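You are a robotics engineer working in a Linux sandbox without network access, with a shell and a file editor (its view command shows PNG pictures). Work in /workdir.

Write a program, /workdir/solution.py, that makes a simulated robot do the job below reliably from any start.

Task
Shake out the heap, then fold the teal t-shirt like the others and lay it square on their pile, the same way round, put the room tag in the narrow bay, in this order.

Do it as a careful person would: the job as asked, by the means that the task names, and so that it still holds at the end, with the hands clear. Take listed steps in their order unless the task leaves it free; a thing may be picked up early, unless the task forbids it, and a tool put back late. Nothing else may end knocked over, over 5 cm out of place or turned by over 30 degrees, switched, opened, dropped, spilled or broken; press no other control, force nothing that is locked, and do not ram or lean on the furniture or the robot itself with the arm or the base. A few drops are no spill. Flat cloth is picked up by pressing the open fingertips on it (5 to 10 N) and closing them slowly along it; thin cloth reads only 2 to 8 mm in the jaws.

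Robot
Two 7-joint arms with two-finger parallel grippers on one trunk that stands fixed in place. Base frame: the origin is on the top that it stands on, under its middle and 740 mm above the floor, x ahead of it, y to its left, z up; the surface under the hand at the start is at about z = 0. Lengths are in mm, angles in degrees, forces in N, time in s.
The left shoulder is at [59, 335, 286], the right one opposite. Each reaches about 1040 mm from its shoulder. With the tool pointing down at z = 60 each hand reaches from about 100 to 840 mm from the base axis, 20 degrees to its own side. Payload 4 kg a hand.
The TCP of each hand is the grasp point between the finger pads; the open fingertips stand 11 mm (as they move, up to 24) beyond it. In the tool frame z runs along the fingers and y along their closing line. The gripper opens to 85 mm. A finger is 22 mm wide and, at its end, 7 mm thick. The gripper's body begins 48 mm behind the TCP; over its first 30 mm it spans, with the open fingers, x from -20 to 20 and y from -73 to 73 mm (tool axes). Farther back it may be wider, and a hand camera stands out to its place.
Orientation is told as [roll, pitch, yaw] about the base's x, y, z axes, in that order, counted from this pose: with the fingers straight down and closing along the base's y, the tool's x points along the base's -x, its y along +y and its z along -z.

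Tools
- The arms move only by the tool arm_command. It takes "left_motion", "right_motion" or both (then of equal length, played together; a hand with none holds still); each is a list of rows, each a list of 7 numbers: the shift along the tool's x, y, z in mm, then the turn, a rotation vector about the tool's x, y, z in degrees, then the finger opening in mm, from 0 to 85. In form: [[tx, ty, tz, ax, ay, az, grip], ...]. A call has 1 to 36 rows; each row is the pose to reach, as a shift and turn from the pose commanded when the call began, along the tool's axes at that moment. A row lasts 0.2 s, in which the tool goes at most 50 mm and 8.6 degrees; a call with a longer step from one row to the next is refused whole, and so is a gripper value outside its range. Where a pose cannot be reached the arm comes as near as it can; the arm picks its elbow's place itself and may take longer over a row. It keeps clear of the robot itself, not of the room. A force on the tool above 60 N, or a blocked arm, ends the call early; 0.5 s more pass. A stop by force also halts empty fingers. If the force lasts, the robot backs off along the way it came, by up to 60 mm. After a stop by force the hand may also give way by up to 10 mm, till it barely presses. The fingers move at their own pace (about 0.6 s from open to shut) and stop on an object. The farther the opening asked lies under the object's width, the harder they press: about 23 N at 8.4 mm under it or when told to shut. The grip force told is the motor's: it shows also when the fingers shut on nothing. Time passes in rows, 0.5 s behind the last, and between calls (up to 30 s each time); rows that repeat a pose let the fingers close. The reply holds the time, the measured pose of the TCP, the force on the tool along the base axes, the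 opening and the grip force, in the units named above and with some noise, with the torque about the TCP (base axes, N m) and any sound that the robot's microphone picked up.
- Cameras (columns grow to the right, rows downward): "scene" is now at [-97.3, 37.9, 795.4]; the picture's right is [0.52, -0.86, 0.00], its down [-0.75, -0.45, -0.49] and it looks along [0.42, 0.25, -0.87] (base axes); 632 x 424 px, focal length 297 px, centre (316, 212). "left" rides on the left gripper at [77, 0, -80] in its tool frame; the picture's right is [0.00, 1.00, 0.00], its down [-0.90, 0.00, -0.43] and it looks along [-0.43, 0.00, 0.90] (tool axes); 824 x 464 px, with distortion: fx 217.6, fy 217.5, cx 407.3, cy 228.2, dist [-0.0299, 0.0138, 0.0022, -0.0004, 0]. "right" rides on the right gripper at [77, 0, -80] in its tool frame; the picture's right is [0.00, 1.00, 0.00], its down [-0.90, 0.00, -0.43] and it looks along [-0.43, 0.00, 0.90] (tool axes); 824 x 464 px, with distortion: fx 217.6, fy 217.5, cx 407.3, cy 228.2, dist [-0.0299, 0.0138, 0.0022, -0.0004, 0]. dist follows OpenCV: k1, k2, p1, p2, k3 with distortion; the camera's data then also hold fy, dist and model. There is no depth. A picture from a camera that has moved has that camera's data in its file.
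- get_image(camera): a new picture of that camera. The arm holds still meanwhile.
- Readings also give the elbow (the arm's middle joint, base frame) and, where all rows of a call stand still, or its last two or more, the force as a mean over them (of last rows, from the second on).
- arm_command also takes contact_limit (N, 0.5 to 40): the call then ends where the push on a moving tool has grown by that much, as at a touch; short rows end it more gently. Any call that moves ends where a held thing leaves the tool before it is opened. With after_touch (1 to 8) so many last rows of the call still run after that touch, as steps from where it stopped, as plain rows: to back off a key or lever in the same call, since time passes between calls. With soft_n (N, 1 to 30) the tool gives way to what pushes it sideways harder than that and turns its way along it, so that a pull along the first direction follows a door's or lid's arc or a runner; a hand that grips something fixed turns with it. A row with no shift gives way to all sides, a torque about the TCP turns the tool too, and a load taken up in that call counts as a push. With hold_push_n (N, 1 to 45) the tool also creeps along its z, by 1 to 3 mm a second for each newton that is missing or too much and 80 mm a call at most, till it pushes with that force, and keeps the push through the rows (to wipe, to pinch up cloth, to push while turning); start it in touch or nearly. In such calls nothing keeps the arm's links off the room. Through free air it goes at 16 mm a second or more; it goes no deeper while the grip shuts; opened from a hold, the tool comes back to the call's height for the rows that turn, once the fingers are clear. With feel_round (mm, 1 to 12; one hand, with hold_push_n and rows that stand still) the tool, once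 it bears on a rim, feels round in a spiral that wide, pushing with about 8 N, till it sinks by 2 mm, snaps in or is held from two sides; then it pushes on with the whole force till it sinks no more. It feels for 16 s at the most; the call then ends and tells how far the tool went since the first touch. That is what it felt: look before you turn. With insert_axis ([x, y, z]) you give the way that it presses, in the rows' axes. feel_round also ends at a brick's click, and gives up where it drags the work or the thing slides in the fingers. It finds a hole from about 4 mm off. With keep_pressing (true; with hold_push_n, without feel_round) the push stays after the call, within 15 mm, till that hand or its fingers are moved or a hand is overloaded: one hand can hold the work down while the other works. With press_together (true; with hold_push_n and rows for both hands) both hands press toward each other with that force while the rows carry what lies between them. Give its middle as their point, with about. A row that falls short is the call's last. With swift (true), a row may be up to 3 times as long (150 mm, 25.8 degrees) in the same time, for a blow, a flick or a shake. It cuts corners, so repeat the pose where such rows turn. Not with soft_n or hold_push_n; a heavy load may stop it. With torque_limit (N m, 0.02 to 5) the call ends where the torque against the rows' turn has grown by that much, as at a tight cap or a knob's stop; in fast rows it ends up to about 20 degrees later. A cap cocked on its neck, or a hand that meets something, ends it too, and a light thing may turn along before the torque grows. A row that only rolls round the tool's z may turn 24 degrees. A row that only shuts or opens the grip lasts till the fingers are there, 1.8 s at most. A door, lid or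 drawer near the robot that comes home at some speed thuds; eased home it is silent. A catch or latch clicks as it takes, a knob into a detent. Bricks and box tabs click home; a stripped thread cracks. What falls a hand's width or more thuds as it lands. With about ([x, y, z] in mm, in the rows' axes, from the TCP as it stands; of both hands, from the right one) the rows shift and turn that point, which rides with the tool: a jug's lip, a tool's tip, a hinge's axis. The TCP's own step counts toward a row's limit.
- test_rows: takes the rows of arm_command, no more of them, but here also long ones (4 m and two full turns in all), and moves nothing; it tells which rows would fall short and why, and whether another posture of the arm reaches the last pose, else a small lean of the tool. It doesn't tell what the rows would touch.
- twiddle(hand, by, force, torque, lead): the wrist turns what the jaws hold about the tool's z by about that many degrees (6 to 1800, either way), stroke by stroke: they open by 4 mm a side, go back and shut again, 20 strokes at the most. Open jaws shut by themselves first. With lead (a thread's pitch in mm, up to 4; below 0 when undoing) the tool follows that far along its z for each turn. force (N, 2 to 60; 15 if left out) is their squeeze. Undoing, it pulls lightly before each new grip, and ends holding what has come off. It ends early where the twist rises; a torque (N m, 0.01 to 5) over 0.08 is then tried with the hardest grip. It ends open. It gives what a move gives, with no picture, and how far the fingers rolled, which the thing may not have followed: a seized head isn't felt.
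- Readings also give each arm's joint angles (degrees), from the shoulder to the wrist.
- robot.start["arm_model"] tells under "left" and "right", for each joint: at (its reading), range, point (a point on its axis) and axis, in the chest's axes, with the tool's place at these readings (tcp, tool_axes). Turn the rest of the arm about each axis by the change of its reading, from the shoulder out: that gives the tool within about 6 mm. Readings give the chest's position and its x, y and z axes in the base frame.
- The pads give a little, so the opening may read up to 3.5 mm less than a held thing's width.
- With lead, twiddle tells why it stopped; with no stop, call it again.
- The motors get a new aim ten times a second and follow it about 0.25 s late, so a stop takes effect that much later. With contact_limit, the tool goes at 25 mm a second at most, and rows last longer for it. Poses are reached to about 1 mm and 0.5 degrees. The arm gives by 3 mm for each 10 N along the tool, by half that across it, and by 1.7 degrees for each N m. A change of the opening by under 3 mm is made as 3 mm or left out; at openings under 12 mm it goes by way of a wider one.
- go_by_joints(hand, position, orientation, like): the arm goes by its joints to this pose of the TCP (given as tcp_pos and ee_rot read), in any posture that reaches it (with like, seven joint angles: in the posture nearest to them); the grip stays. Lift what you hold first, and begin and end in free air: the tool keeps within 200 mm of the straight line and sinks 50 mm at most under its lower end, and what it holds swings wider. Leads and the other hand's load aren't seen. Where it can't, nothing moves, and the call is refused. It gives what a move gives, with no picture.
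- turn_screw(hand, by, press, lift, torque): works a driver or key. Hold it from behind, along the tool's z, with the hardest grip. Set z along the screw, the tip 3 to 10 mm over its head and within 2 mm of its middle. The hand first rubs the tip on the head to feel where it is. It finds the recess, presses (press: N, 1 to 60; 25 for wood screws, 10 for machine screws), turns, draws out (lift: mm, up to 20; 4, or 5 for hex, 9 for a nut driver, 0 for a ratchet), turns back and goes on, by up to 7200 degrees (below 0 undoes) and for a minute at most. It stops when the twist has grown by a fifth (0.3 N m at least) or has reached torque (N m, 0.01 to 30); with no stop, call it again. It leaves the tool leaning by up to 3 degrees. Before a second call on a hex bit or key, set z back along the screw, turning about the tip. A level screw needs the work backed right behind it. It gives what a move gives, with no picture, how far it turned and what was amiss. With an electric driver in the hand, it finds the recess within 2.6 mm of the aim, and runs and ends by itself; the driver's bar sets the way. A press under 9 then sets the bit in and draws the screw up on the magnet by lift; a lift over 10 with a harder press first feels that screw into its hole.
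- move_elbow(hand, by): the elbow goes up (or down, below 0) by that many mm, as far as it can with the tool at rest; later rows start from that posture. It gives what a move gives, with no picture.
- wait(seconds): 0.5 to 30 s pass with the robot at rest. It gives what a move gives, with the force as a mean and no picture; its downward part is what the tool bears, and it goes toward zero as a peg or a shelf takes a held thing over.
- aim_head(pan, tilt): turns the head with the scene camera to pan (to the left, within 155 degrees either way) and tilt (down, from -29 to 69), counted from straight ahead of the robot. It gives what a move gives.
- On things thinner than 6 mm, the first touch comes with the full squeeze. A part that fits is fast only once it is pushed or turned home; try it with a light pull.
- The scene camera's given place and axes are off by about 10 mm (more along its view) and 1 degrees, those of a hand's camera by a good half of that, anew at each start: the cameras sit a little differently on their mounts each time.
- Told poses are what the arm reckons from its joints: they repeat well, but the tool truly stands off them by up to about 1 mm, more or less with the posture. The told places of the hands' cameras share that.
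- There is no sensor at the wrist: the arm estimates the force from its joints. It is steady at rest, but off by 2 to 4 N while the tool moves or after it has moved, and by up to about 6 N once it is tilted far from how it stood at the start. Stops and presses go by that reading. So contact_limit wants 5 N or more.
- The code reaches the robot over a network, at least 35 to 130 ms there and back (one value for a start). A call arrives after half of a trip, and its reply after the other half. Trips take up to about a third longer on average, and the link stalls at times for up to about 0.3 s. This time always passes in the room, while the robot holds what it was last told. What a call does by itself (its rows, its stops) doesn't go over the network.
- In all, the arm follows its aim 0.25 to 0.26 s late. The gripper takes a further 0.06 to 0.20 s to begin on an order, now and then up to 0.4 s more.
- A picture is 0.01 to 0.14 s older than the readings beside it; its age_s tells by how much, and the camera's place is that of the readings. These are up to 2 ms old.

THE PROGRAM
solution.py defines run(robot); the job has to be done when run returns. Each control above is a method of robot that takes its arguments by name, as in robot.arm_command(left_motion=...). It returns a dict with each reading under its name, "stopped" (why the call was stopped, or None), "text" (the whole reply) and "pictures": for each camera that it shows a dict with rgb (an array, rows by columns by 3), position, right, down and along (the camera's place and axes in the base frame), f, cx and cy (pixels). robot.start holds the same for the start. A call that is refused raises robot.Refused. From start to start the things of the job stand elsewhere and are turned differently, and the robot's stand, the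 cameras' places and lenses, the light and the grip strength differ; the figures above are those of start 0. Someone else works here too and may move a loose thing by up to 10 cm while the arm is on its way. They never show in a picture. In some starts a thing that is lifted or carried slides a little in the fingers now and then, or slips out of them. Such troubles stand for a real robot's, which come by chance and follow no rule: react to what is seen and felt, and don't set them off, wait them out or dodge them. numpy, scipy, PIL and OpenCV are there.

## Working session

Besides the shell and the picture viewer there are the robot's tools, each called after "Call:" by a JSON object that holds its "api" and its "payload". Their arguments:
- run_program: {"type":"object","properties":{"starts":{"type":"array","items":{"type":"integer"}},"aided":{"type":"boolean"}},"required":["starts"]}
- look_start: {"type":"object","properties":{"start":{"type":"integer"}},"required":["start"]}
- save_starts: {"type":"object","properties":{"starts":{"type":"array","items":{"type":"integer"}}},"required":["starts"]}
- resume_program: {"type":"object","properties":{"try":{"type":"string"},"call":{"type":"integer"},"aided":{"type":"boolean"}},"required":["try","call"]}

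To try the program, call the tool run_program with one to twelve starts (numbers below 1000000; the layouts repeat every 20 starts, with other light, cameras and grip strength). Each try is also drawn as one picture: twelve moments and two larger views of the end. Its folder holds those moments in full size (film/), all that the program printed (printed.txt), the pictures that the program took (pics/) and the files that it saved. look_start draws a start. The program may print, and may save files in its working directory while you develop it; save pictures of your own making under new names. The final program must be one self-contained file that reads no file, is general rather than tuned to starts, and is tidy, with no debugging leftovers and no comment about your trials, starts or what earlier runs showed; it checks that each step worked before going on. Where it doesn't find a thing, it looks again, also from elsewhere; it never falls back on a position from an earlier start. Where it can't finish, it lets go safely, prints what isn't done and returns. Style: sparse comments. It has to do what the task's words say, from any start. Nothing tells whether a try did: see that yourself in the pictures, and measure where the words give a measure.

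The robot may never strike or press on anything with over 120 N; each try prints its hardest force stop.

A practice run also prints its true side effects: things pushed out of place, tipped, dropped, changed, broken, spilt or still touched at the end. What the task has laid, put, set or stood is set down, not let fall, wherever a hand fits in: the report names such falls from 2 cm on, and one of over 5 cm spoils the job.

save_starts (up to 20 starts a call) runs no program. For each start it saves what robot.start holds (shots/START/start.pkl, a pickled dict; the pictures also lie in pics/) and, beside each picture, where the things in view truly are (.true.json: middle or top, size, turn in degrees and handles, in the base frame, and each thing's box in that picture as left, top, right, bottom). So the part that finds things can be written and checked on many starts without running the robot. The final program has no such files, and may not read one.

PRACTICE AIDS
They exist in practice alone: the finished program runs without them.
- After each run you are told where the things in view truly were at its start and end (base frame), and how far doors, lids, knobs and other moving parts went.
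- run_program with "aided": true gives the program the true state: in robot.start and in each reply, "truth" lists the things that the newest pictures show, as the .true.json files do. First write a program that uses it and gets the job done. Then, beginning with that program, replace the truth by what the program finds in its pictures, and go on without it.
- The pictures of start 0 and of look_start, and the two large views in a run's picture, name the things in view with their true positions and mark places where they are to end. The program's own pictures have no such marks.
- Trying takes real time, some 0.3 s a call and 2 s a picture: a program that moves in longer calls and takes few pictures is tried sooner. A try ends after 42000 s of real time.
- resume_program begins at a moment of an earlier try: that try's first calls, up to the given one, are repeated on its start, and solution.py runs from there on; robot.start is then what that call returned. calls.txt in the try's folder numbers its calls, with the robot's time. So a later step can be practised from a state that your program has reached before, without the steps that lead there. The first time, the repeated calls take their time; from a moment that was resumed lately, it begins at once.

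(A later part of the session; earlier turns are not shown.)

```bash
cd /workdir; grep -h "^TEXT" runs/00[78]*/log.txt | sed -e 's/left_tcp_pos.*head pan, tilt: [^|]*//' | cut -c1-420 | sort | uniq -c | sort -rn | head -20; grep -h "MOVE" runs/008_start8/log.txt | cut -c1-200 | sed -n 5,60p; cat exp/e5.py | head -50
```

```text
      2 TEXT None | t: 111.2 | 
      1 TEXT stopped in row 4 (right hand): the force on the tool passed its limit at 78 N (the readings are from after the stop) (hand on the other arm); the commanded pose is now the measured one | t: 90.6 | | stops so far: 1, the hardest at 78 N | stopped in row 4 (right hand): the force on the tool passed its limit at 78 N (the readings are from after the stop) (hand on the other arm); the commanded pose is now the measu
      1 TEXT None | t: 94.8 | 
      1 TEXT None | t: 92.7 | 
      1 TEXT None | t: 91.9 | 
      1 TEXT None | t: 91.1 | 
      1 TEXT None | t: 91.0 | 
      1 TEXT None | t: 89.7 | 
      1 TEXT None | t: 87.4 | 
      1 TEXT None | t: 85.3 | 
      1 TEXT None | t: 81.4 | 
      1 TEXT None | t: 79.8 | 
      1 TEXT None | t: 78.9 | 
      1 TEXT None | t: 77.4 | 
      1 TEXT None | t: 76.6 | 
      1 TEXT None | t: 72.4 | 
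      1 TEXT None | t: 36.2 | 
      1 TEXT None | t: 116.0 | 
      1 TEXT None | t: 115.3 | 
      1 TEXT None | t: 112.6 | 
[79] MOVE 2 {'swift': True} t=16.2 miss 1 l [664, 617, 118, -169, 0, 0] w 50.4 F [-0.9, -1.0, 0.2] q[-29,60,-11,43,10,78,10] 
[161] MOVE 3  t=18.1 miss 1 l [666, 616, 28, -169, 0, 0] w 50.4 F [-1.0, -0.8, 0.4] q[-29,66,-10,48,10,67,10] 
[318] MOVE 8 {'hold_push_n': 7} t=20.4 miss 3 l [662, 642, 26, -169, 0, 0] w 3.9 F [-1.4, -3.4, 7.9] q[-31,67,-10,45,10,68,12] 
[653] MOVE 24 {'swift': True} t=27.2 miss 6 l [339, -70, 494, -169, 6, -8] w 3.9 F [-1.1, -1.8, -0.8] q[38,23,-35,47,16,104,-76] 
[797] MOVE 12 {'swift': True} t=31.1 miss 5 l [341, 420, 53, -169, 0, 0] w 3.9 F [0.0, -1.7, 0.0] q[-30,29,-15,133,21,21,-14] r [340, -41, 230, -90, 0, 0] w 85.1 F [0.2, 1.7, -0.9] q[46,17,0,101,0,62,
[900] MOVE 2 {'swift': True} t=33.5 miss 0 r [446, 39, 118, -75, 0, 0] w 40.7 F [1.3, 0.8, -1.0] q[43,41,-2,83,1,56,61] 
[959] MOVE 3  t=34.6 miss 0 r [446, 39, 29, -75, 0, 0] w 40.7 F [1.5, 0.6, 0.4] q[42,49,-2,87,2,44,60] 
[1018] MOVE 8 {'hold_push_n': 7} t=37.3 miss 3 r [465, 46, 26, -74, 0, 1] w 4.4 F [-2.2, -1.3, 7.4] q[41,51,-2,83,2,46,61] 
[1111] MOVE 18 {'swift': True} t=42.4 miss 4 l [130, 88, 329, -214, -7, 25] w 3.9 F [0.5, -1.6, 0.0] q[33,20,-56,94,9,100,-57] r [404, -186, 327, -45, -5, -3] w 4.4 F [-0.1, 1.6, 0.2] q[16,13,-9,88,2,
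[1183] MOVE 13  t=45.7 miss 3 l [376, 332, 31, -214, 0, 0] w 3.9 F [-2.2, -1.8, 5.5] q[-23,37,-31,130,47,25,-14] r [646, 60, 29, -45, 0, 0] w 4.4 F [0.9, 1.7, 0.8] q[32,72,-7,32,6,76,100] 
[1246] MOVE 5  t=49.4 miss 3 l [374, 332, 95, -213, 0, 0] w 49.9 F [0.3, -2.5, 0.7] q[-33,29,-44,127,34,37,-2] r [646, 60, 94, -45, 0, 0] w 50.4 F [0.3, 0.0, 0.7] q[32,69,-7,27,6,84,100] 
[1253] MOVE 6 {'swift': True} t=51.9 miss 1 l [279, 181, 371, -135, -19, 14] w 49.9 F [1.0, -0.2, -1.2] q[32,11,-2,87,0,106,-79] r [463, -4, 370, -135, 0, 0] w 50.4 F [-0.8, 0.7, -0.8] q[60,32,45,58,-
[1267] MOVE 7 {'swift': True} t=55.1 miss 2 l [276, 276, 120, -264, -2, 20] w 36.1 F [-0.2, -1.6, 0.8] q[-7,29,-56,132,43,58,4] r [302, 35, 118, -84, 0, 0] w 35.6 F [0.8, 1.2, -1.2] q[74,32,27,104,-19
[1281] MOVE 3  t=58.1 miss 1 l [277, 276, 30, -264, -2, 20] w 36.1 F [0.9, -2.2, 0.4] q[24,36,-14,138,49,31,0] r [302, 36, 27, -85, 0, 0] w 35.6 F [0.2, 0.2, -0.9] q[71,42,22,108,-26,35,62] 
[1339] MOVE 8 {'hold_push_n': 7} t=60.8 miss 3 l [296, 279, 28, -264, -2, 20] w 3.2 F [-2.3, -2.1, 6.1] q[22,36,-14,136,49,32,3] r [320, 40, 26, -84, 0, 0] w 5.3 F [-3.2, -0.5, 8.5] q[69,43,21,106,-25
[1463] MOVE 18 {'swift': True} t=65.7 miss 4 l [118, -4, 409, -225, -2, 12] w 3.2 F [0.0, -3.2, 1.1] q[65,13,-20,75,3,105,-39] r [289, -173, 407, -45, -17, -11] w 2.8 F [-0.8, 0.9, 0.8] q[54,10,24,82,
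[1538] MOVE 16  t=69.5 miss 4 l [418, 301, 32, -225, 0, 0] w 3.2 F [-0.9, -2.4, 1.2] q[2,35,-4,123,6,22,34] r [589, 126, 29, -45, 0, 0] w 2.8 F [-0.2, -0.3, 1.6] q[46,71,21,36,-20,76,101] 
[1568] MOVE 5  t=71.1 miss 1 l [429, 313, 97, -225, 0, 0] w 35.6 F [0.3, -1.3, 0.0] q[-2,27,-6,118,6,35,37] r [601, 139, 94, -45, 0, 0] w 36.1 F [-0.9, 1.7, -1.2] q[44,73,21,18,-20,90,98] 
[1579] MOVE 7 {'swift': True} t=74.0 miss 2 l [280, 180, 370, -135, -20, 14] w 35.6 F [0.7, -1.1, -1.5] q[75,14,53,89,-6,106,-66] r [462, -5, 369, -135, 0, 0] w 36.1 F [0.3, 3.0, 0.7] q[61,32,46,58,-2
[1589] MOVE 5 {'swift': True} t=76.5 miss 2 r [365, -142, 118, -135, 0, 0] w 38.9 F [-1.4, 1.3, -0.8] q[63,27,43,120,-27,43,42] l [539, 12, 116, -135, 0, 0] w 38.9 F [-1.0, 0.4, 0.0] q[54,51,42,74,-34
[1604] MOVE 3  t=79.3 miss 1 r [364, -141, 27, -135, 0, 0] w 38.9 F [-1.9, -1.1, 0.0] q[53,38,30,124,-40,28,52] l [540, 11, 28, -135, 0, 0] w 38.9 F [-1.2, -1.6, 3.4] q[43,54,18,77,-18,52,-65] 
[1658] MOVE 8 {'hold_push_n': 7} t=81.4 miss 2 r [353, -127, 27, -135, 0, 0] w 3.7 F [0.8, -2.7, 7.0] q[55,38,29,125,-40,27,50] l [526, 24, 28, -135, 1, 0] w 3.2 F [0.6, -2.3, 5.3] q[43,51,18,83,-18,4
[1714] MOVE 8  t=83.6 miss 3 r [303, -78, 32, -135, 0, 0] w 3.7 F [-0.7, 0.2, 1.4] q[67,36,30,126,-40,28,38] l [456, 96, 33, -135, 0, 0] w 3.2 F [0.0, -2.4, 2.4] q[42,42,16,104,-18,36,-60] 
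[1751] MOVE 5  t=85.3 miss 1 l [443, 108, 100, -135, 0, 0] w 36.3 F [-0.9, -0.7, 0.5] q[44,33,19,105,-15,44,-62] r [290, -66, 98, -135, 0, 0] w 35.6 F [-1.3, 1.5, -0.3] q[79,28,41,123,-30,39,27] 
[1756] MOVE 4 {'swift': True} t=87.2 miss 2 l [280, 182, 370, -135, -20, 13] w 36.3 F [1.7, -1.4, 0.9] q[48,11,18,88,-2,106,-75] r [462, -2, 370, -135, 0, 0] w 35.6 F [-0.1, 2.8, -0.9] q[57,31,36,57,-
[1767] MOVE 5 {'swift': True} t=90.1 miss 2 r [161, 68, 118, -135, -10, -11] w 38.9 F [0.5, 0.1, -1.8] q[90,38,30,97,-24,66,-5] l [319, 267, 117, -136, -2, -1] w 36.3 F [-0.8, -1.2, 1.6] q[29,15,21,13
[1779] MOVE 3  t=91.3 miss 1 r [160, 68, 29, -135, -11, -11] w 38.9 F [-0.3, -0.3, 0.7] q[87,47,26,100,-30,55,0] l [319, 266, 28, -135, -1, -2] w 36.3 F [0.4, -1.6, 1.8] q[17,31,7,139,-26,13,-30] 
[1827] MOVE 8 {'hold_push_n': 7} t=93.4 miss 3 r [172, 57, 28, -135, -11, -10] w 3.2 F [-2.2, 0.5, 7.3] q[86,46,26,102,-30,54,2] l [332, 253, 28, -135, -1, -1] w 5.3 F [-3.1, 0.6, 9.0] q[21,32,10,136,
[1876] MOVE 8  t=95.6 miss 4 r [216, 10, 33, -136, -11, -10] w 3.2 F [-0.3, 1.9, 1.6] q[79,44,26,106,-27,51,8] l [416, 170, 34, -135, -1, -1] w 5.3 F [-1.3, -0.9, 2.7] q[34,37,16,117,-23,30,-46] 
[1905] MOVE 5  t=97.9 miss 1 l [428, 158, 99, -135, -1, -1] w 36.3 F [0.3, -1.3, -0.4] q[39,31,21,111,-18,42,-52] r [228, -2, 98, -136, -11, -10] w 36.3 F [-1.0, 1.2, 0.8] q[80,37,30,105,-23,60,7] 
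[1909] MOVE 5 {'swift': True} t=99.7 miss 2 l [280, 181, 370, -135, -19, 14] w 36.3 F [0.9, -0.9, -0.7] q[46,11,15,88,-1,105,-76] r [463, -2, 370, -135, 0, 0] w 36.3 F [1.2, 0.5, -1.6] q[57,32,38,56,-
[1922] MOVE 6 {'swift': True} t=104.3 miss 46 l [492, 296, 119, -225, 4, -4] w 36.3 F [-0.8, -1.3, 1.2] q[-28,36,-43,108,29,44,15] r [572, 164, 154, -213, -11, 11] w 39.1 F [-1.7, 1.9, 1.5] q[38,76,47
[1930] MOVE 1 {'swift': True} t=107.8 miss 42 l [495, 294, 120, -225, 4, -4] w 36.3 F [0.3, -1.3, 0.3] q[-10,29,-16,108,6,39,36] r [573, 166, 151, -214, -11, 11] w 39.1 F [-0.6, 0.7, -0.1] q[39,75,47,
[1933] MOVE 1 {'swift': True} t=109.3 miss 39 l [495, 294, 120, -225, 4, -5] w 36.3 F [-0.1, -1.4, 0.7] q[-10,29,-16,108,6,39,37] r [574, 167, 148, -215, -11, 12] w 39.1 F [-1.5, 1.2, -2.0] q[38,76,48
[1938] MOVE 4  t=111.2 miss 85 l [495, 294, 70, -225, 4, -4] w 36.3 F [-0.3, -2.1, 0.1] q[-8,35,-14,111,8,30,35] r [578, 174, 114, -219, -11, 12] w 39.1 F [-0.4, 0.5, 0.1] q[38,79,52,2,-69,101,-78] 
[1940] MOVE 8 {'hold_push_n': 7} t=111.9 miss 19 l [495, 294, 68, -225, 5, -5] w 36.3 F [0.4, -0.7, 0.9] q[-9,35,-14,112,8,30,36] r [577, 175, 114, -219, -11, 12] w 39.1 F [-1.2, 1.0, 0.5] q[38,79,52,
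[1955] MOVE 16  t=117.0 miss 2 l [217, 19, 84, -225, 5, -5] w 0.0 F [-1.2, -1.5, 0.6] q[49,26,-21,128,28,24,-48] r [308, -95, 129, -219, -11, 12] w 0.0 F [-0.4, 0.7, 0.6] q[80,43,79,122,-57,76,-10] 
[1959] MOVE 5  t=118.7 miss 1 l [205, 7, 149, -225, 4, -5] w 36.1 F [-1.2, -1.1, -0.1] q[44,18,-29,122,19,38,-41] r [295, -107, 195, -219, -11, 12] w 36.1 F [-1.7, 1.1, -0.1] q[87,36,89,119,-47,80,-17
[1965] MOVE 7 {'swift': True} t=121.5 miss 1 l [239, 126, 299, -135, -14, 17] w 36.1 F [1.2, -1.9, 0.0] q[47,13,-2,98,0,92,-94] r [422, -57, 299, -135, 0, 0] w 36.1 F [-1.3, -0.4, 0.3] q[78,31,68,84,-
[1977] MOVE 3 {'swift': True} t=125.9 miss 1 r [420, -299, 300, -135, -6, -1] w 36.1 F [0.1, -0.1, -0.8] q[34,14,38,95,-8,80,50] 
[1983] MOVE 5 {'swift': True} t=128.1 miss 1 l [491, 190, 123, -225, 0, -1] w 42.1 F [-0.6, -1.2, 0.5] q[-18,47,-60,99,46,62,-12] 
[1995] MOVE 3  t=131.6 miss 1 l [491, 190, 32, -225, 0, 0] w 42.1 F [-0.2, -1.2, 2.0] q[12,42,-9,104,11,34,17] 
[2028] MOVE 8 {'hold_push_n': 7} t=133.8 miss 5 l [477, 175, 26, -225, 0, 0] w 3.7 F [2.0, 0.7, 6.6] q[14,42,-9,106,11,32,15] 
[2095] MOVE 15 {'swift': True} t=138.3 miss 4 l [513, 416, 319, -306, 0, 0] w 3.2 F [-0.6, -0.7, -1.2] q[-47,34,-66,77,31,88,110] 
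[2173] MOVE 13  t=142.6 miss 1 l [731, 258, 84, -306, 0, 0] w 3.2 F [-1.2, -0.8, 0.8] q[-8,70,-50,43,47,81,102] 
[2203] MOVE 5  t=144.2 miss 1 l [748, 245, 150, -306, 0, 0] w 42.3 F [-1.3, -0.5, -0.9] q[-2,69,-50,27,45,92,108] 
[2208] MOVE 3 {'swift': True} t=146.2 miss 1 l [646, 314, 260, -306, 0, 0] w 42.3 F [-0.3, 0.7, 1.0] q[-19,50,-56,54,40,91,103] 

import json
REC={"3_78":[[{"left":[[419.8,440.7,345.0,-18.0,85.1,-1.1,0.1],[422.3,413.0,341.2,-36.0,85.1,-2.3,0.1],[424.9,385.4,337.5,-54.0,85.1,-3.6,0.0],[427.4,357.7,333.7,-72.0,85.1,-4.8,0.0],[430.0,330.0,330.0,-90.0,85.1,-6.0,0.0]],"right":[[366.9,-8.3,272.7,-14.0,85.1,-1.2,-1.0],[357.7,-31.2,279.5,-28.0,85.1,-2.4,-2.1],[348.4,-54.2,286.4,-42.0,85.1,-3.7,-3.1],[339.2,-77.1,293.2,-56.0,85.1,-4.9,-4.2],[330.0,-100.0,300.0,-70.0,85.1,-6.1,-5.2]]},{"swift":True}],[{"left":[[410.0,303.8,316.2,-108.0,85.1,-7.3,1.2],[390.0,277.9,302.1,-126.0,85.1,-8.7,2.4],[370.0,251.9,288.1,-144.0,85.1,-10.0,3.6],[350.0,226.0,274.0,-162.0,85.1,-11.3,4.8],[330.0,200.0,260.0,-180.0,85.1,-12.6,6.1]],"right":[[330.1,-104.0,306.1,-88.0,85.1,-6.4,-5.4],[330.1,-108.0,312.1,-106.0,85.1,-6.8,-5.6],[330.0,-112.0,318.0,-124.0,85.1,-7.2,-5.8],[330.0,-116.0,324.0,-142.0,85.1,-7.5,-6.0],[330.0,-120.0,330.0,-160.0,85.1,-7.9,-6.1]]},{"swift":True}],[{"left":[[344.0,200.0,274.0,-198.0,85.1,-11.2,5.3],[358.0,200.0,288.0,-216.0,85.1,-9.8,4.5],[372.0,200.0,302.0,-234.0,85.1,-8.4,3.7],[386.0,200.0,316.0,-252.0,85.1,-7.0,2.9],[400.0,200.0,330.0,-270.0,85.1,-5.6,2.1]],"right":[[330.0,-126.0,320.0,-178.0,85.1,-8.3,-6.2],[330.0,-132.0,310.0,-196.0,85.1,-8.7,-6.3],[330.0,-138.0,300.0,-214.0,85.1,-9.1,-6.4],[330.0,-144.0,290.0,-232.0,85.1,-9.6,-6.6],[330.0,-150.0,280.0,-250.0,85.1,-10.0,-6.7]]},{"swift":True}],[{"left":[[421.0,262.8,318.6,-257.1,85.1,-4.8,1.8],[442.1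,325.6,307.1,-244.3,85.1,-4.0,1.5],[463.1,388.5,295.7,-231.4,85.1,-3.2,1.2],[484.1,451.3,284.3,-218.6,85.1,-2.4,0.9],[505.2,514.1,272.9,-205.7,85.1,-1.6,0.6],[526.2,576.9,261.4,-192.9,85.1,-0.8,0.3],[547.2,639.8,250.0,-180.0,85.1,0.0,0.0]],"right":[[330.0,-175.7,287.1,-233.6,85.1,-12.0,-5.7],[330.0,-201.4,294.3,-217.1,85.1,-14.0,-4.8],[330.0,-227.1,301.4,-200.7,85.1,-16.0,-3.8],[330.0,-252.9,308.6,-184.3,85.1,-18.0,-2.9],[330.0,-278.6,315.7,-167.9,85.1,-20.0,-1.9],[330.0,-304.3,322.9,-151.4,85.1,-22.0,-1.0],[330.0,-330.0,330.0,-135.0,85.1,-24.0,0.0]]},{"swift":True}],[{"left":[[567.9,621.7,230,-181.4,67.6,0.0,0.0],[588.5,603.7,230,-182.9,50.0,0.0,0.0]]},{"swift":True}],[{"left":[[588.5,603.7,230,-182.9,50.0,0.0,0.0],[588.5,603.7,230,-182.9,50.0,0.0,0.0],[588.5,603.7,230,-182.9,50.0,0.0,0.0]]},{}],[{"left":[[588.5,603.7,230,-182.9,50.0,-0.0,0.0],[588.5,603.7,230,-182.9,50.0,-0.0,0.0],[588.5,603.7,230,-182.9,50.0,-0.0,0.0],[588.8,609.9,230,-182.9,37.5,0.0,0.0],[589.1,616.2,230,-182.9,25.0,0.0,0.0],[589.5,622.4,230,-182.9,12.5,0.0,0.0],[589.8,628.7,230,-182.9,0.0,0.0,0.0],[589.8,629.2,230,-182.9,-1.0,0.0,0.0]]},{}],[{"left":[[569.4,621.7,230,-182.9,-1.0,0.0,0.0],[549.0,614.2,230,-182.9,-1.0,0.0,0.0],[528.6,606.7,250.0,-182.9,-1.0,0.0,0.0],[511.1,597.6,307.5,-182.9,-1.0,0.9,0.5],[493.6,588.5,365.0,-182.9,-1.0,1.7,1.0],[476.2,579.3,422.5,-182.9,-1.0,2.6,1.5],[458.7,570.2,480.0,-182.9,-1.0,3.4,2.1],[446.9,496.2,498.0,-182.9,-1.0,4.6,0.9],[435.2,422.1,516.0,-182.9,-1.0,5.8,-0.2],[423.5,348.1,534.0,-182.9,-1.0,7.0,-1.3],[411.7,274.0,552.0,-182.9,-1.0,8.2,-2.4],[400.0,200.0,570.0,-182.9,-1.0,9.3,-3.6],[400.0,200.0,500.0,-182.9,-1.0,9.3,-3.6],[400.0,200.0,500.0,-182.9,-1.0,9.3,-3.6],[400.0,200.0,570.0,-182.9,-1.0,9.3,-3.6],[400.0,200.0,570.0,-182.9,-1.0,9.3,-3.6],[400.0,200.0,500.0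,-182.9,-1.0,9.3,-3.6],[400.0,200.0,500.0,-182.9,-1.0,9.3,-3.6],[400.0,200.0,570.0,-182.9,-1.0,9.3,-3.6],[400.0,200.0,570.0,-182.9,-1.0,9.3,-3.6],[384.9,132.3,552.5,-182.9,-1.0,8.1,-4.3],[369.7,64.6,535.0,-182.9,-1.0,7.0,-5.1],[354.6,-3.0,517.5,-182.9,-1.0,5.8,-5.8],[339.4,-70.7,500.0,-182.9,-1.0,4.6,-6.6]]},{"swift":True}],[{"left":[[339.4,-41.0,470.0,-182.9,-1.0,2.3,-3.3],[339.4,-11.3,440.0,-182.9,-1.0,0.0,0.0],[339.4,28.3,398.3,-182.9,-1.0,-0.9,0.3],[339.4,67.9,356.7,-182.9,-1.0,-1.9,0.7],[339.4,107.5,315.0,-182.9,-1.0,-2.8,1.0],[339.4,147.1,273.3,-182.9,-1.0,-3.7,1.4],[339.4,186.7,231.7,-182.9,-1.0,-4.7,1.7],[339.4,226.3,190.0,-182.9,-1.0,-5.6,2.1],[339.4,275.8,156.2,-182.9,-1.0,-4.2,1.6],[339.4,325.3,122.5,-182.9,-1.0,-2.8,1.0],[339.4,374.8,88.8,-182.9,-1.0,-1.4,0.5],[339.4,424.3,55.0,-182.9,-1.0,0.0,0.0]],"right":[[330.0,-330.0,330.0,-135.0,85.1,-24.0,-0.0],[330.0,-330.0,330.0,-135.0,85.1,-24.0,0.0],[330.0,-316.7,325.0,-132.5,85.1,-23.2,-0.9],[330.0,-303.3,320.0,-130.0,85.1,-22.4,-1.9],[330.0,-290.0,315.0,-127.5,85.1,-21.6,-2.8],[330.0,-276.7,310.0,-125.0,85.1,-20.8,-3.8],[330.0,-263.3,305.0,-122.5,85.1,-20.0,-4.7],[330.0,-250.0,300.0,-120.0,85.1,-19.2,-5.7],[332.4,-197.7,282.5,-112.5,85.1,-14.4,-4.3],[334.7,-145.4,265.0,-105.0,85.1,-9.6,-2.8],[337.1,-93.0,247.5,-97.5,85.1,-4.8,-1.4],[339.4,-40.7,230.0,-90.0,85.1,0.0,0.0]]},{"swift":True}],[{"right":[[386.0,0.6,192.8,-82.6,70.1,0.0,0.0],[432.6,41.8,155.5,-75.1,55.0,0.0,0.0],[479.2,83.1,118.3,-67.7,40.0,0.0,0.0]]},{"swift":True}],[{"right":[[479.2,83.1,80.8,-67.7,40.0,0.0,0.0],[479.2,83.1,50,-67.7,40.0,0.0,0.0],[479.2,83.1,50,-67.7,40.0,0.0,0.0]]},{}],[{"right":[[479.2,83.1,50,-67.7,40.0,0.0,-0.0],[479.2,83.1,50,-67.7,40.0,0.0,-0.0],[479.2,83.1,50,-67.7,40.0,0.0,-0.0],[483.8,85.0,50,-67.7,30.0,0.0,0.0],[488.4,86.9,50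,-67.7,20.0,0.0,0.0],[493.0,88.8,50,-67.7,10.0,0.0,0.0],[497.7,90.7,50,-67.7,0.0,0.0,0.0],[498.0,90.9,50,-67.7,-0.8,0.0,0.0]]},{}],[{"left":[[330.6,400.5,110.0,-182.9,-1.0,0.0,0.0],[321.8,376.7,165.0,-182.9,-1.0,0.0,0.0],[313.0,353.0,220.0,-182.9,-1.0,0.0,0.0],[297.6,311.5,262.5,-194.1,-1.0,-5.6,4.2],[282.2,270.0,305.0,-205.4,-1.0,-11.2,8.4],[266.9,228.5,347.5,-216.6,-1.0,-16.8,12.6],[251.5,186.9,390.0,-227.9,-1.0,-22.4,16.8],[251.5,186.9,320.0,-227.9,-1.0,-22.4,16.8],[251.5,186.9,320.0,-227.9,-1.0,-22.4,16.8],[251.5,186.9,390.0,-227.9,-1.0,-22.4,16.8],[251.5,186.9,390.0,-227.9,-1.0,-22.4,16.8],[251.5,186.9,320.0,-227.9,-1.0,-22.4,16.8],[251.5,186.9,320.0,-227.9,-1.0,-22.4,16.8],[251.5,186.9,390.0,-227.9,-1.0,-22.4,16.8],[251.5,186.9,390.0,-227.9,-1.0,< truncated 84062 characters >,[359.3,270.0,230.0,-135.0,36.0,0.0,0.0],[319.3,225.2,300.0,-135.0,36.0,0.0,0.0],[279.3,180.3,370.0,-135.0,36.0,0.0,0.0]],"right":[[604.8,109.4,160.0,-135.0,36.0,3.1,2.5],[557.6,71.8,230.0,-135.0,36.0,2.1,1.7],[510.4,34.1,300.0,-135.0,36.0,1.0,0.8],[463.2,-3.5,370.0,-135.0,36.0,0.0,0.0]]},{"swift":True}],[{"right":[[440.5,-34.5,319.5,-134.6,36.4,0.0,0.0],[417.8,-65.4,269.0,-134.2,36.8,0.0,0.0],[395.1,-96.4,218.5,-133.8,37.2,0.0,0.0],[372.4,-127.3,168.0,-133.4,37.6,0.0,0.0],[349.7,-158.2,117.6,-133.0,38.0,0.0,0.0]],"left":[[338.4,140.1,319.5,-134.6,36.4,0.0,0.0],[397.4,99.9,269.0,-134.2,36.8,0.0,0.0],[456.5,59.7,218.5,-133.8,37.2,0.0,0.0],[515.6,19.5,168.0,-133.4,37.6,0.0,0.0],[574.7,-20.7,117.6,-133.0,38.0,0.0,0.0]]},{"swift":True}],[{"right":[[349.7,-158.2,80.0,-133.0,38.0,0.0,0.0],[349.7,-158.2,50,-133.0,38.0,0.0,0.0],[349.7,-158.2,50,-133.0,38.0,0.0,0.0]],"left":[[574.7,-20.7,80.0,-133.0,38.0,0.0,0.0],[574.7,-20.7,50,-133.0,38.0,0.0,0.0],[574.7,-20.7,50,-133.0,38.0,0.0,0.0]]},{}],[{"right":[[349.7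,-158.2,50,-133.0,38.0,-0.0,-0.0],[349.7,-158.2,50,-133.0,38.0,-0.0,-0.0],[349.7,-158.2,50,-133.0,38.0,-0.0,-0.0],[346.2,-154.9,50,-133.0,28.5,0.0,0.0],[342.8,-151.7,50,-133.0,19.0,0.0,0.0],[339.3,-148.5,50,-133.0,9.5,0.0,0.0],[335.8,-145.2,50,-133.0,0.0,0.0,0.0],[335.5,-145.0,50,-133.0,-0.8,0.0,0.0]],"left":[[574.7,-20.7,50,-133.0,38.0,-0.0,-0.0],[574.7,-20.7,50,-133.0,38.0,-0.0,-0.0],[574.7,-20.7,50,-133.0,38.0,-0.0,-0.0],[571.2,-17.5,50,-133.0,28.5,0.0,0.0],[567.7,-14.2,50,-133.0,19.0,0.0,0.0],[564.3,-11.0,50,-133.0,9.5,0.0,0.0],[560.8,-7.7,50,-133.0,0.0,0.0,0.0],[560.5,-7.5,50,-133.0,-0.8,0.0,0.0]]},{}],[{"right":[[334.0,-143.6,50,-133.0,-0.8,0.0,0.0],[328.3,-138.2,50,-133.0,-0.8,0.0,0.0],[319.2,-129.8,54.8,-133.0,-0.8,0.0,0.0],[308.6,-119.9,56.3,-133.0,-0.8,0.0,0.0],[298.4,-110.4,53.0,-133.0,-0.8,0.0,0.0],[290.5,-103.0,50,-133.0,-0.8,0.0,0.0],[286.9,-99.7,50,-133.0,-0.8,0.0,0.0],[286.1,-98.9,50,-133.0,-0.8,0.0,0.0]],"left":[[555.9,-3.2,52.6,-133.0,-0.8,0.0,0.0],[538.1,13.4,84.7,-133.0,-0.8,0.0,0.0],[510.2,39.4,104.6,-133.0,-0.8,0.0,0.0],[477.5,70.0,109.1,-133.0,-0.8,0.0,0.0],[445.9,99.4,98.9,-133.0,-0.8,0.0,0.0],[421.6,122.2,75.9,-133.0,-0.8,0.0,0.0],[410.4,132.6,51.3,-133.0,-0.8,0.0,0.0],[407.8,135.1,50,-133.0,-0.8,0.0,0.0]]},{}],[{"left":[[401.1,141.1,50,-133.0,17.6,0.0,0.0],[394.5,147.3,50,-133.0,36.0,0.0,0.0],[394.5,147.3,50,-133.0,36.0,0.0,0.0],[394.5,147.3,51.0,-133.0,36.0,0.0,0.0],[394.5,147.3,97.0,-133.0,36.0,0.0,0.0]],"right":[[279.5,-92.8,50,-133.0,17.6,0.0,0.0],[272.9,-86.6,50,-133.0,36.0,0.0,0.0],[272.9,-86.6,50,-133.0,36.0,0.0,0.0],[272.9,-86.6,51.0,-133.0,36.0,0.0,0.0],[272.9,-86.6,97.0,-133.0,36.0,0.0,0.0]]},{}],[{"left":[[394.6,147.3,160.0,-133.0,36.0,0.0,0.0],[355.0,157.4,230.0,-133.0,36.0,0.0,0.0],[315.3,167.5,300.0,-133.0,36.0,0.0,0.0],[275.7,177.6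,370.0,-133.0,36.0,0.0,0.0]],"right":[[272.9,-86.6,160.0,-133.0,36.0,0.0,0.0],[337.2,-57.7,230.0,-133.0,36.0,0.0,0.0],[401.5,-28.8,300.0,-133.0,36.0,0.0,0.0],[465.8,0.2,370.0,-133.0,36.0,0.0,0.0]]},{"swift":True}],[{"right":[[400.3,9.6,319.9,-133.0,36.4,-2.0,-2.2],[334.7,18.9,269.9,-133.0,36.8,-4.1,-4.4],[269.2,28.3,219.8,-133.0,37.2,-6.1,-6.6],[203.6,37.6,169.7,-133.0,37.6,-8.2,-8.8],[138.1,47.0,119.6,-133.0,38.0,-10.2,-11.0]],"left":[[272.6,198.1,320.0,-133.0,36.4,-3.0,-3.2],[269.5,218.6,270.0,-133.0,36.8,-6.0,-6.4],[266.5,239.2,220.0,-133.0,37.2,-9.0,-9.6],[263.4,259.7,170.0,-133.0,37.6,-12.0,-12.9],[260.3,280.2,120.0,-133.0,38.0,-15.0,-16.1]]},{"swift":True}],[{"right":[[138.1,46.9,82.1,-133.0,38.0,-10.2,-11.0],[138.1,47.0,50,-133.0,38.0,-10.2,-11.0],[138.1,47.0,50,-133.0,38.0,-10.2,-11.0]],"left":[[260.3,280.2,82.5,-133.0,38.0,-15.0,-16.1],[260.3,280.2,50,-133.0,38.0,-15.0,-16.1],[260.3,280.2,50,-133.0,38.0,-15.0,-16.1]]},{}],[{"right":[[138.1,47.0,50,-133.0,38.0,-10.2,-11.0],[138.1,47.0,50,-133.0,38.0,-10.2,-11.0],[138.1,47.0,50,-133.0,38.0,-10.2,-11.0],[141.6,43.7,50,-133.0,28.5,-10.2,-11.0],[145.1,40.5,50,-133.0,19.0,-10.2,-11.0],[148.5,37.2,50,-133.0,9.5,-10.2,-11.0],[152.0,34.0,50,-133.0,0.0,-10.2,-11.0],[152.3,33.7,50,-133.0,-0.8,-10.2,-11.0]],"left":[[260.3,280.2,50,-133.0,38.0,-15.0,-16.1],[260.3,280.2,50,-133.0,38.0,-15.0,-16.1],[260.3,280.2,50,-133.0,38.0,-15.0,-16.1],[263.8,277.0,50,-133.0,28.5,-15.0,-16.1],[267.3,273.7,50,-133.0,19.0,-15.0,-16.1],[270.7,270.5,50,-133.0,9.5,-15.0,-16.1],[274.2,267.2,50,-133.0,0.0,-15.0,-16.1],[274.5,267.0,50,-133.0,-0.8,-15.0,-16.1]]},{}],[{"right":[[152.3,30.9,50,-133.0,-0.8,-10.2,-11.0],[157.9,25.7,50,-133.0,-0.8,-10.2,-11.0],[166.7,17.5,53.5,-133.0,-0.8,-10.2,-11.0],[177.0,7.9,54.9,-133.0,-0.8,-10.2,-11.0],[186.9,-1.3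,51.6,-133.0,-0.8,-10.2,-11.0],[194.6,-8.5,50,-133.0,-0.8,-10.2,-11.0],[198.1,-11.8,50,-133.0,-0.8,-10.2,-11.0],[198.9,-12.5,50,-133.0,-0.8,-10.2,-11.0]],"left":[[276.6,260.2,50.5,-133.0,-0.8,-15.0,-16.1],[294.1,243.9,82.1,-133.0,-0.8,-15.0,-16.1],[321.5,218.3,101.8,-133.0,-0.8,-15.0,-16.1],[353.7,188.2,106.1,-133.0,-0.8,-15.0,-16.1],[384.7,159.3,96.1,-133.0,-0.8,-15.0,-16.1],[408.6,137.0,73.6,-133.0,-0.8,-15.0,-16.1],[419.7,126.7,50,-133.0,-0.8,-15.0,-16.1],[422.2,124.3,50,-133.0,-0.8,-15.0,-16.1]]},{}],[{"left":[[428.8,118.2,50,-133.0,17.6,-15.0,-16.1],[435.4,112.0,50,-133.0,36.0,-15.0,-16.1],[435.4,112.0,50,-133.0,36.0,-15.0,-16.1],[435.4,112.0,50,-133.0,36.0,-15.0,-16.1],[435.4,112.0,95.4,-133.0,36.0,-15.0,-16.1]],"right":[[205.6,-18.7,50,-133.0,17.6,-10.2,-11.0],[212.2,-24.9,50,-133.0,36.0,-10.2,-11.0],[212.2,-24.9,50,-133.0,36.0,-10.2,-11.0],[212.2,-24.9,50.3,-133.0,36.0,-10.2,-11.0],[212.2,-24.9,96.3,-133.0,36.0,-10.2,-11.0]]},{}],[{"left":[[435.4,112.1,160.0,-133.0,36.0,-15.0,-16.1],[395.5,128.5,212.5,-133.0,36.0,-11.3,-12.1],[355.5,144.8,265.0,-133.0,36.0,-7.5,-8.0],[315.6,161.2,317.5,-133.0,36.0,-3.8,-4.0],[275.7,177.6,370.0,-133.0,36.0,0.0,0.0]],"right":[[212.1,-24.8,160.0,-133.0,36.0,-10.2,-11.0],[275.5,-18.6,212.5,-133.0,36.0,-7.7,-8.2],[338.9,-12.3,265.0,-133.0,36.0,-5.1,-5.5],[402.4,-6.1,317.5,-133.0,36.0,-2.6,-2.7],[465.8,0.2,370.0,-133.0,36.0,0.0,0.0]]},{"swift":True}],[{"left":[[256.2,137.0,320.1,-151.0,36.4,0.9,-0.8],[236.7,96.4,270.2,-169.0,36.8,1.8,-1.6],[217.2,55.9,220.4,-187.0,37.2,2.6,-2.5],[197.8,15.3,170.5,-205.0,37.6,3.5,-3.3],[178.3,-25.2,120.6,-223.0,38.0,4.4,-4.1]],"right":[[428.7,-24.3,320.4,-151.0,36.4,-2.6,2.5],[391.5,-48.8,270.7,-169.0,36.8,-5.3,4.9],[354.4,-73.2,221.1,-187.0,37.2,-7.9,7.4],[317.3,-97.6,171.5,-205.0,37.6,-10.5,9.8],[280.1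,-122.0,121.9,-223.0,38.0,-13.2,12.3]]},{"swift":True}],[{"left":[[178.2,-25.2,83.1,-223.0,38.0,4.4,-4.1],[178.3,-25.2,50,-223.0,38.0,4.4,-4.1],[178.3,-25.2,50,-223.0,38.0,4.4,-4.1]],"right":[[280.1,-122.0,84.3,-223.0,38.0,-13.2,12.3],[280.1,-122.0,50,-223.0,38.0,-13.2,12.3],[280.1,-122.0,50,-223.0,38.0,-13.2,12.3]]},{}],[{"left":[[178.3,-25.2,50,-223.0,38.0,4.4,-4.1],[178.3,-25.2,50,-223.0,38.0,4.4,-4.1],[178.3,-25.2,50,-223.0,38.0,4.4,-4.1],[181.5,-21.8,50,-223.0,28.5,4.4,-4.1],[184.8,-18.3,50,-223.0,19.0,4.4,-4.1],[188.0,-14.8,50,-223.0,9.5,4.4,-4.1],[191.2,-11.3,50,-223.0,0.0,4.4,-4.1],[191.5,-11.1,50,-223.0,-0.8,4.4,-4.1]],"right":[[280.1,-122.0,50,-223.0,38.0,-13.2,12.3],[280.1,-122.0,50,-223.0,38.0,-13.2,12.3],[280.1,-122.0,50,-223.0,38.0,-13.2,12.3],[283.4,-118.6,50,-223.0,28.5,-13.2,12.3],[286.6,-115.1,50,-223.0,19.0,-13.2,12.3],[289.8,-111.6,50,-223.0,9.5,-13.2,12.3],[293.1,-108.1,50,-223.0,0.0,-13.2,12.3],[293.3,-107.9,50,-223.0,-0.8,-13.2,12.3]]},{}],[{"left":[[195.8,-7.8,55.3,-223.0,-0.8,4.4,-4.1],[211.6,9.2,95.0,-223.0,-0.8,4.4,-4.1],[224.9,23.5,111.1,-223.0,-0.8,4.4,-4.1],[238.2,37.7,127.1,-223.0,-0.8,4.4,-4.1],[255.2,55.9,135.6,-223.0,-0.8,4.4,-4.1],[272.2,74.1,144.0,-223.0,-0.8,4.4,-4.1],[290.9,94.1,145.7,-223.0,-0.8,4.4,-4.1],[309.6,114.2,147.3,-223.0,-0.8,4.4,-4.1],[327.7,133.6,142.4,-223.0,-0.8,4.4,-4.1],[345.8,153.0,137.4,-223.0,-0.8,4.4,-4.1],[361.2,169.5,126.3,-223.0,-0.8,4.4,-4.1],[376.6,185.9,115.3,-223.0,-0.8,4.4,-4.1],[395.6,206.3,88.9,-223.0,-0.8,4.4,-4.1],[405.4,216.9,61.8,-223.0,-0.8,4.4,-4.1],[408.2,219.9,50,-223.0,-0.8,4.4,-4.1]],"right":[[294.7,-101.7,54.5,-223.0,-0.8,-13.2,12.3],[310.7,-84.6,94.5,-223.0,-0.8,-13.2,12.3],[324.1,-70.3,110.7,-223.0,-0.8,-13.2,12.3],[337.4,-55.9,126.9,-223.0,-0.8,-13.2,12.3],[354.6,-37.6,135.4,-223.0,-0.8,-13.2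,12.3],[371.7,-19.2,143.8,-223.0,-0.8,-13.2,12.3],[390.6,1.0,145.5,-223.0,-0.8,-13.2,12.3],[409.4,21.2,147.2,-223.0,-0.8,-13.2,12.3],[427.7,40.8,142.2,-223.0,-0.8,-13.2,12.3],[446.0,60.3,137.2,-223.0,-0.8,-13.2,12.3],[461.5,76.9,126.0,-223.0,-0.8,-13.2,12.3],[476.9,93.5,114.9,-223.0,-0.8,-13.2,12.3],[496.1,114.1,88.4,-223.0,-0.8,-13.2,12.3],[506.1,124.7,61.0,-223.0,-0.8,-13.2,12.3],[508.9,127.7,50,-223.0,-0.8,-13.2,12.3]]},{}],[{"left":[[414.3,226.5,50,-223.0,17.6,4.4,-4.1],[420.5,233.1,50,-223.0,36.0,4.4,-4.1],[420.5,233.1,50,-223.0,36.0,4.4,-4.1],[420.5,233.1,56.9,-223.0,36.0,4.4,-4.1],[420.5,233.1,102.9,-223.0,36.0,4.4,-4.1]],"right":[[514.9,134.3,50,-223.0,17.6,-13.2,12.3],[521.1,140.9,50,-223.0,36.0,-13.2,12.3],[521.1,140.9,50,-223.0,36.0,-13.2,12.3],[521.1,140.9,55.9,-223.0,36.0,-13.2,12.3],[521.1,140.9,101.9,-223.0,36.0,-13.2,12.3]]},{}],[{"left":[[420.5,233.1,160.0,-223.0,36.0,4.4,-4.1],[406.3,236.3,188.0,-205.0,36.0,3.5,-3.3],[392.2,239.5,216.0,-187.0,36.0,2.6,-2.5],[378.0,242.6,244.0,-169.0,36.0,1.8,-1.6],[363.9,245.8,272.0,-151.0,36.0,0.9,-0.8],[349.7,249.0,300.0,-133.0,36.0,0.0,0.0]],"right":[[521.1,140.9,160.0,-223.0,36.0,-13.2,12.3],[524.8,127.0,188.0,-205.0,36.0,-10.5,9.8],[528.6,113.2,216.0,-187.0,36.0,-7.9,7.4],[532.3,99.3,244.0,-169.0,36.0,-5.3,4.9],[536.1,85.5,272.0,-151.0,36.0,-2.6,2.5],[539.8,71.6,300.0,-133.0,36.0,0.0,0.0]]},{"swift":True}],[{"right":[[491.8,-8.7,300.0,-133.0,36.0,0.0,0.0],[443.9,-89.0,300.0,-133.0,36.0,0.0,0.0],[395.9,-169.4,300.0,-133.0,36.0,0.0,0.0],[348.0,-249.7,300.0,-133.0,36.0,0.0,0.0],[300.0,-330.0,300.0,-133.0,36.0,0.0,0.0]]},{"swift":True}],[{"left":[[377.1,239.6,263.7,-151.0,40.8,0.0,0.0],[404.4,230.4,227.4,-169.0,45.6,0.0,0.0],[431.8,221.1,191.2,-187.0,50.4,0.0,0.0],[459.1,211.8,154.9,-205.0,55.2,0.0,0.0],[486.5,202.5,118.6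,-223.0,60.0,0.0,0.0]]},{"swift":True}],[{"left":[[486.5,202.6,81.1,-223.0,60.0,0.0,0.0],[486.5,202.5,50,-223.0,60.0,0.0,0.0],[486.5,202.5,50,-223.0,60.0,0.0,0.0]]},{}],[{"left":[[486.5,202.5,50,-223.0,60.0,-0.0,0.0],[486.5,202.5,50,-223.0,60.0,-0.0,0.0],[486.5,202.5,50,-223.0,60.0,-0.0,0.0],[481.4,197.1,50,-223.0,45.0,0.0,0.0],[476.3,191.6,50,-223.0,30.0,0.0,0.0],[471.1,186.1,50,-223.0,15.0,0.0,0.0],[466.0,180.6,50,-223.0,0.0,0.0,0.0],[465.6,180.2,50,-223.0,-1.2,0.0,0.0]]},{}],[{"left":[[457.1,171.1,56.5,-223.0,-1.2,0.0,0.0],[448.5,161.9,90.0,-223.0,-1.2,0.0,0.0],[433.8,146.1,126.7,-223.0,-1.2,0.0,0.0],[419.0,130.2,163.3,-223.0,-1.2,0.0,0.0],[404.2,114.4,200.0,-223.0,-1.2,0.0,0.0],[390.5,99.8,236.7,-213.3,-1.2,0.0,0.0],[376.9,85.2,273.3,-203.5,-1.2,0.0,0.0],[363.3,70.5,310.0,-193.8,-1.2,0.0,0.0],[415.4,86.0,311.2,-186.5,-1.2,2.5,-0.5],[467.6,101.4,312.5,-179.2,-1.2,4.9,-0.9],[519.8,116.9,313.8,-171.9,-1.2,7.4,-1.4],[572.0,132.3,315.0,-164.5,-1.2,9.8,-1.9],[624.2,147.7,316.2,-157.2,-1.2,12.3,-2.3],[676.4,163.2,317.5,-149.9,-1.2,14.7,-2.8],[728.6,178.6,318.8,-142.6,-1.2,17.2,-3.2],[780.8,194.1,320.0,-135.3,-1.2,19.7,-3.7]]},{"swift":True}],[{"left":[[775.5,199.4,297.5,-135.3,-1.2,16.7,-3.1],[770.2,204.7,275.0,-135.3,-1.2,13.8,-2.4],[750.9,224.3,255.0,-135.3,-1.2,8.9,-1.5],[731.5,243.8,235.0,-135.3,-1.2,4.0,-0.5],[715.1,260.4,213.3,-135.3,-1.2,2.6,-0.3],[698.7,277.0,191.7,-135.3,-1.2,1.3,-0.2],[682.3,293.6,170.0,-135.3,-1.2,0.0,0.0],[665.9,310.2,151.7,-135.3,-1.2,0.0,0.0],[649.5,326.8,133.3,-135.3,-1.2,0.0,0.0],[633.1,343.3,130,-135.3,-1.2,0.0,0.0],[619.0,357.6,130,-135.3,-1.2,0.0,0.0],[604.9,371.8,130,-135.3,-1.2,0.0,0.0],[590.9,386.0,130,-135.3,-1.2,0.0,0.0]]},{}],[{"left":[[583.5,393.4,130,-135.3,20.4,0.0,0.0],[576.1,400.8,130,-135.3,42.0,0.0,0.0],[576.1,400.8,130,-135.3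,42.0,0.0,0.0],[576.1,400.8,130,-135.3,42.0,0.0,0.0],[576.1,400.8,150.0,-135.3,42.0,0.0,0.0]]},{}],[{"left":[[576.1,400.9,200.0,-135.3,42.0,0.0,0.0],[612.2,359.3,230.0,-135.3,42.0,0.0,0.0],[648.4,317.8,260.0,-135.3,42.0,0.0,0.0]]},{"swift":True}]]}
KEY={(417, 468): "3_78", (384, 495): "11_78", (427, 460): "null", (398, 484): "4_120", (433, 535): "null2", (492, 527): "12_72"}
def run(robot):
    arms=Arms(robot);key=KEY[tuple(int(round(x)) for x in robot.start["left_tcp_pos"][:2])];out=[]
    def note(tag):
        r=arms.reading;out.append(dict(tag=tag,t=r["t"],**{h:dict(pose=arms.pose[h].tolist(),q=list(r[h+"_joint angles"]),elbow=list(r[h+"_elbow"])) for h in HANDS}));json.dump(out,open("q.json","w"))
    def step(rows,tag,**o):
        for i in range(0,len(list(rows.values())[0]),4):
            part={h:[np.array(p,float) for p in r[i:i+4]] for h,r in rows.items()}
            try: ok=arms.play(part,**o)
            except robot.Refused as e: ok=False;log("REFUSED",e)
            note(tag);out[-1]["rows"]={h:np.array(r).tolist() for h,r in part.items()};out[-1]["ok"]=bool(ok)
            if not ok:
                for h,r in part.items():
                    p=r[-1];az=heading(p[:2]-SHOULDER[h][:2])
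                    try:
                        rot=Rotation.from_matrix(tool_axes(p[YAW],p[LEAN])@TOOL_DOWN).as_euler("xyz",degrees=True)
                        arms.pose[h][YAW]=p[YAW]
                        arms.take(robot.go_by_joints(hand=h,position=p[:3].tolist(),orientation=rot.tolist(),like=[az*(1 if h=="right" else -1),25,0,95,0,60,float(np.clip(wrap(wrist_twist(h,p,p[YAW]))*(1 if h=="right" else -1),-170,170))]));note("joints")
                    except robot.Refused as e: log("REFUSED joints",e)
    def line(goal,tag):
        n=int(max(max(np.linalg.norm((g-arms.pose[h])[:3])/45,abs((g-arms.pose[h])[YAW])/8) for h,g in goal.items()))+1
        step({h:[arms.pose[h]+(g-arms.pose[h])*k/n for k in range(1,n+1)] for h,g in goal.items()},tag)
    note("start")
    if key in REC:
        for i,(rows,o) in enumerate(REC[key]): step(rows,str(i),**o)
        return
    P=lambda x,y,z,yaw:np.array([x,y,z,yaw,60,0,0.])
    line({"left":P(500,300,250,-180),"right":P(500,-300,250,-180)},"to")
    for by in (-80,80):
        for h in HANDS: arms.take(robot.move_elbow(hand=h,by=by));note("elbow")
        for k in range(2): step({h:[arms.pose[h].copy()]*4 for h in HANDS},"still")
        for k in range(2):
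            line({"left":P(600,300,250,-180),"right":P(600,-300,250,-180)},"out");line({"left":P(500,300,250,-180),"right":P(500,-300,250,-180)},"in")
    if key=="null":
        for yaw in (-60,-300,-180): line({"left":P(500,300,250,yaw),"right":P(500,-300,250,yaw)},"yaw")
        for k in range(2):
            for y in (130,450): line({"left":P(500,y,250,-180),"right":P(500,-y,250,-180)},"side")
    else:
        for k in range(2):
            for x in (300,550): line({"left":P(x,330,330,-180),"right":P(x,-330,330,-180)},"through")
        for h,s in (("left",1),("right",-1)):
            arms.take(robot.go_by_joints(hand=h,position=[450,250*s,300],orientation=[0,0,180],like=[10,25,0,95,0,60,0]));note("joints")
```

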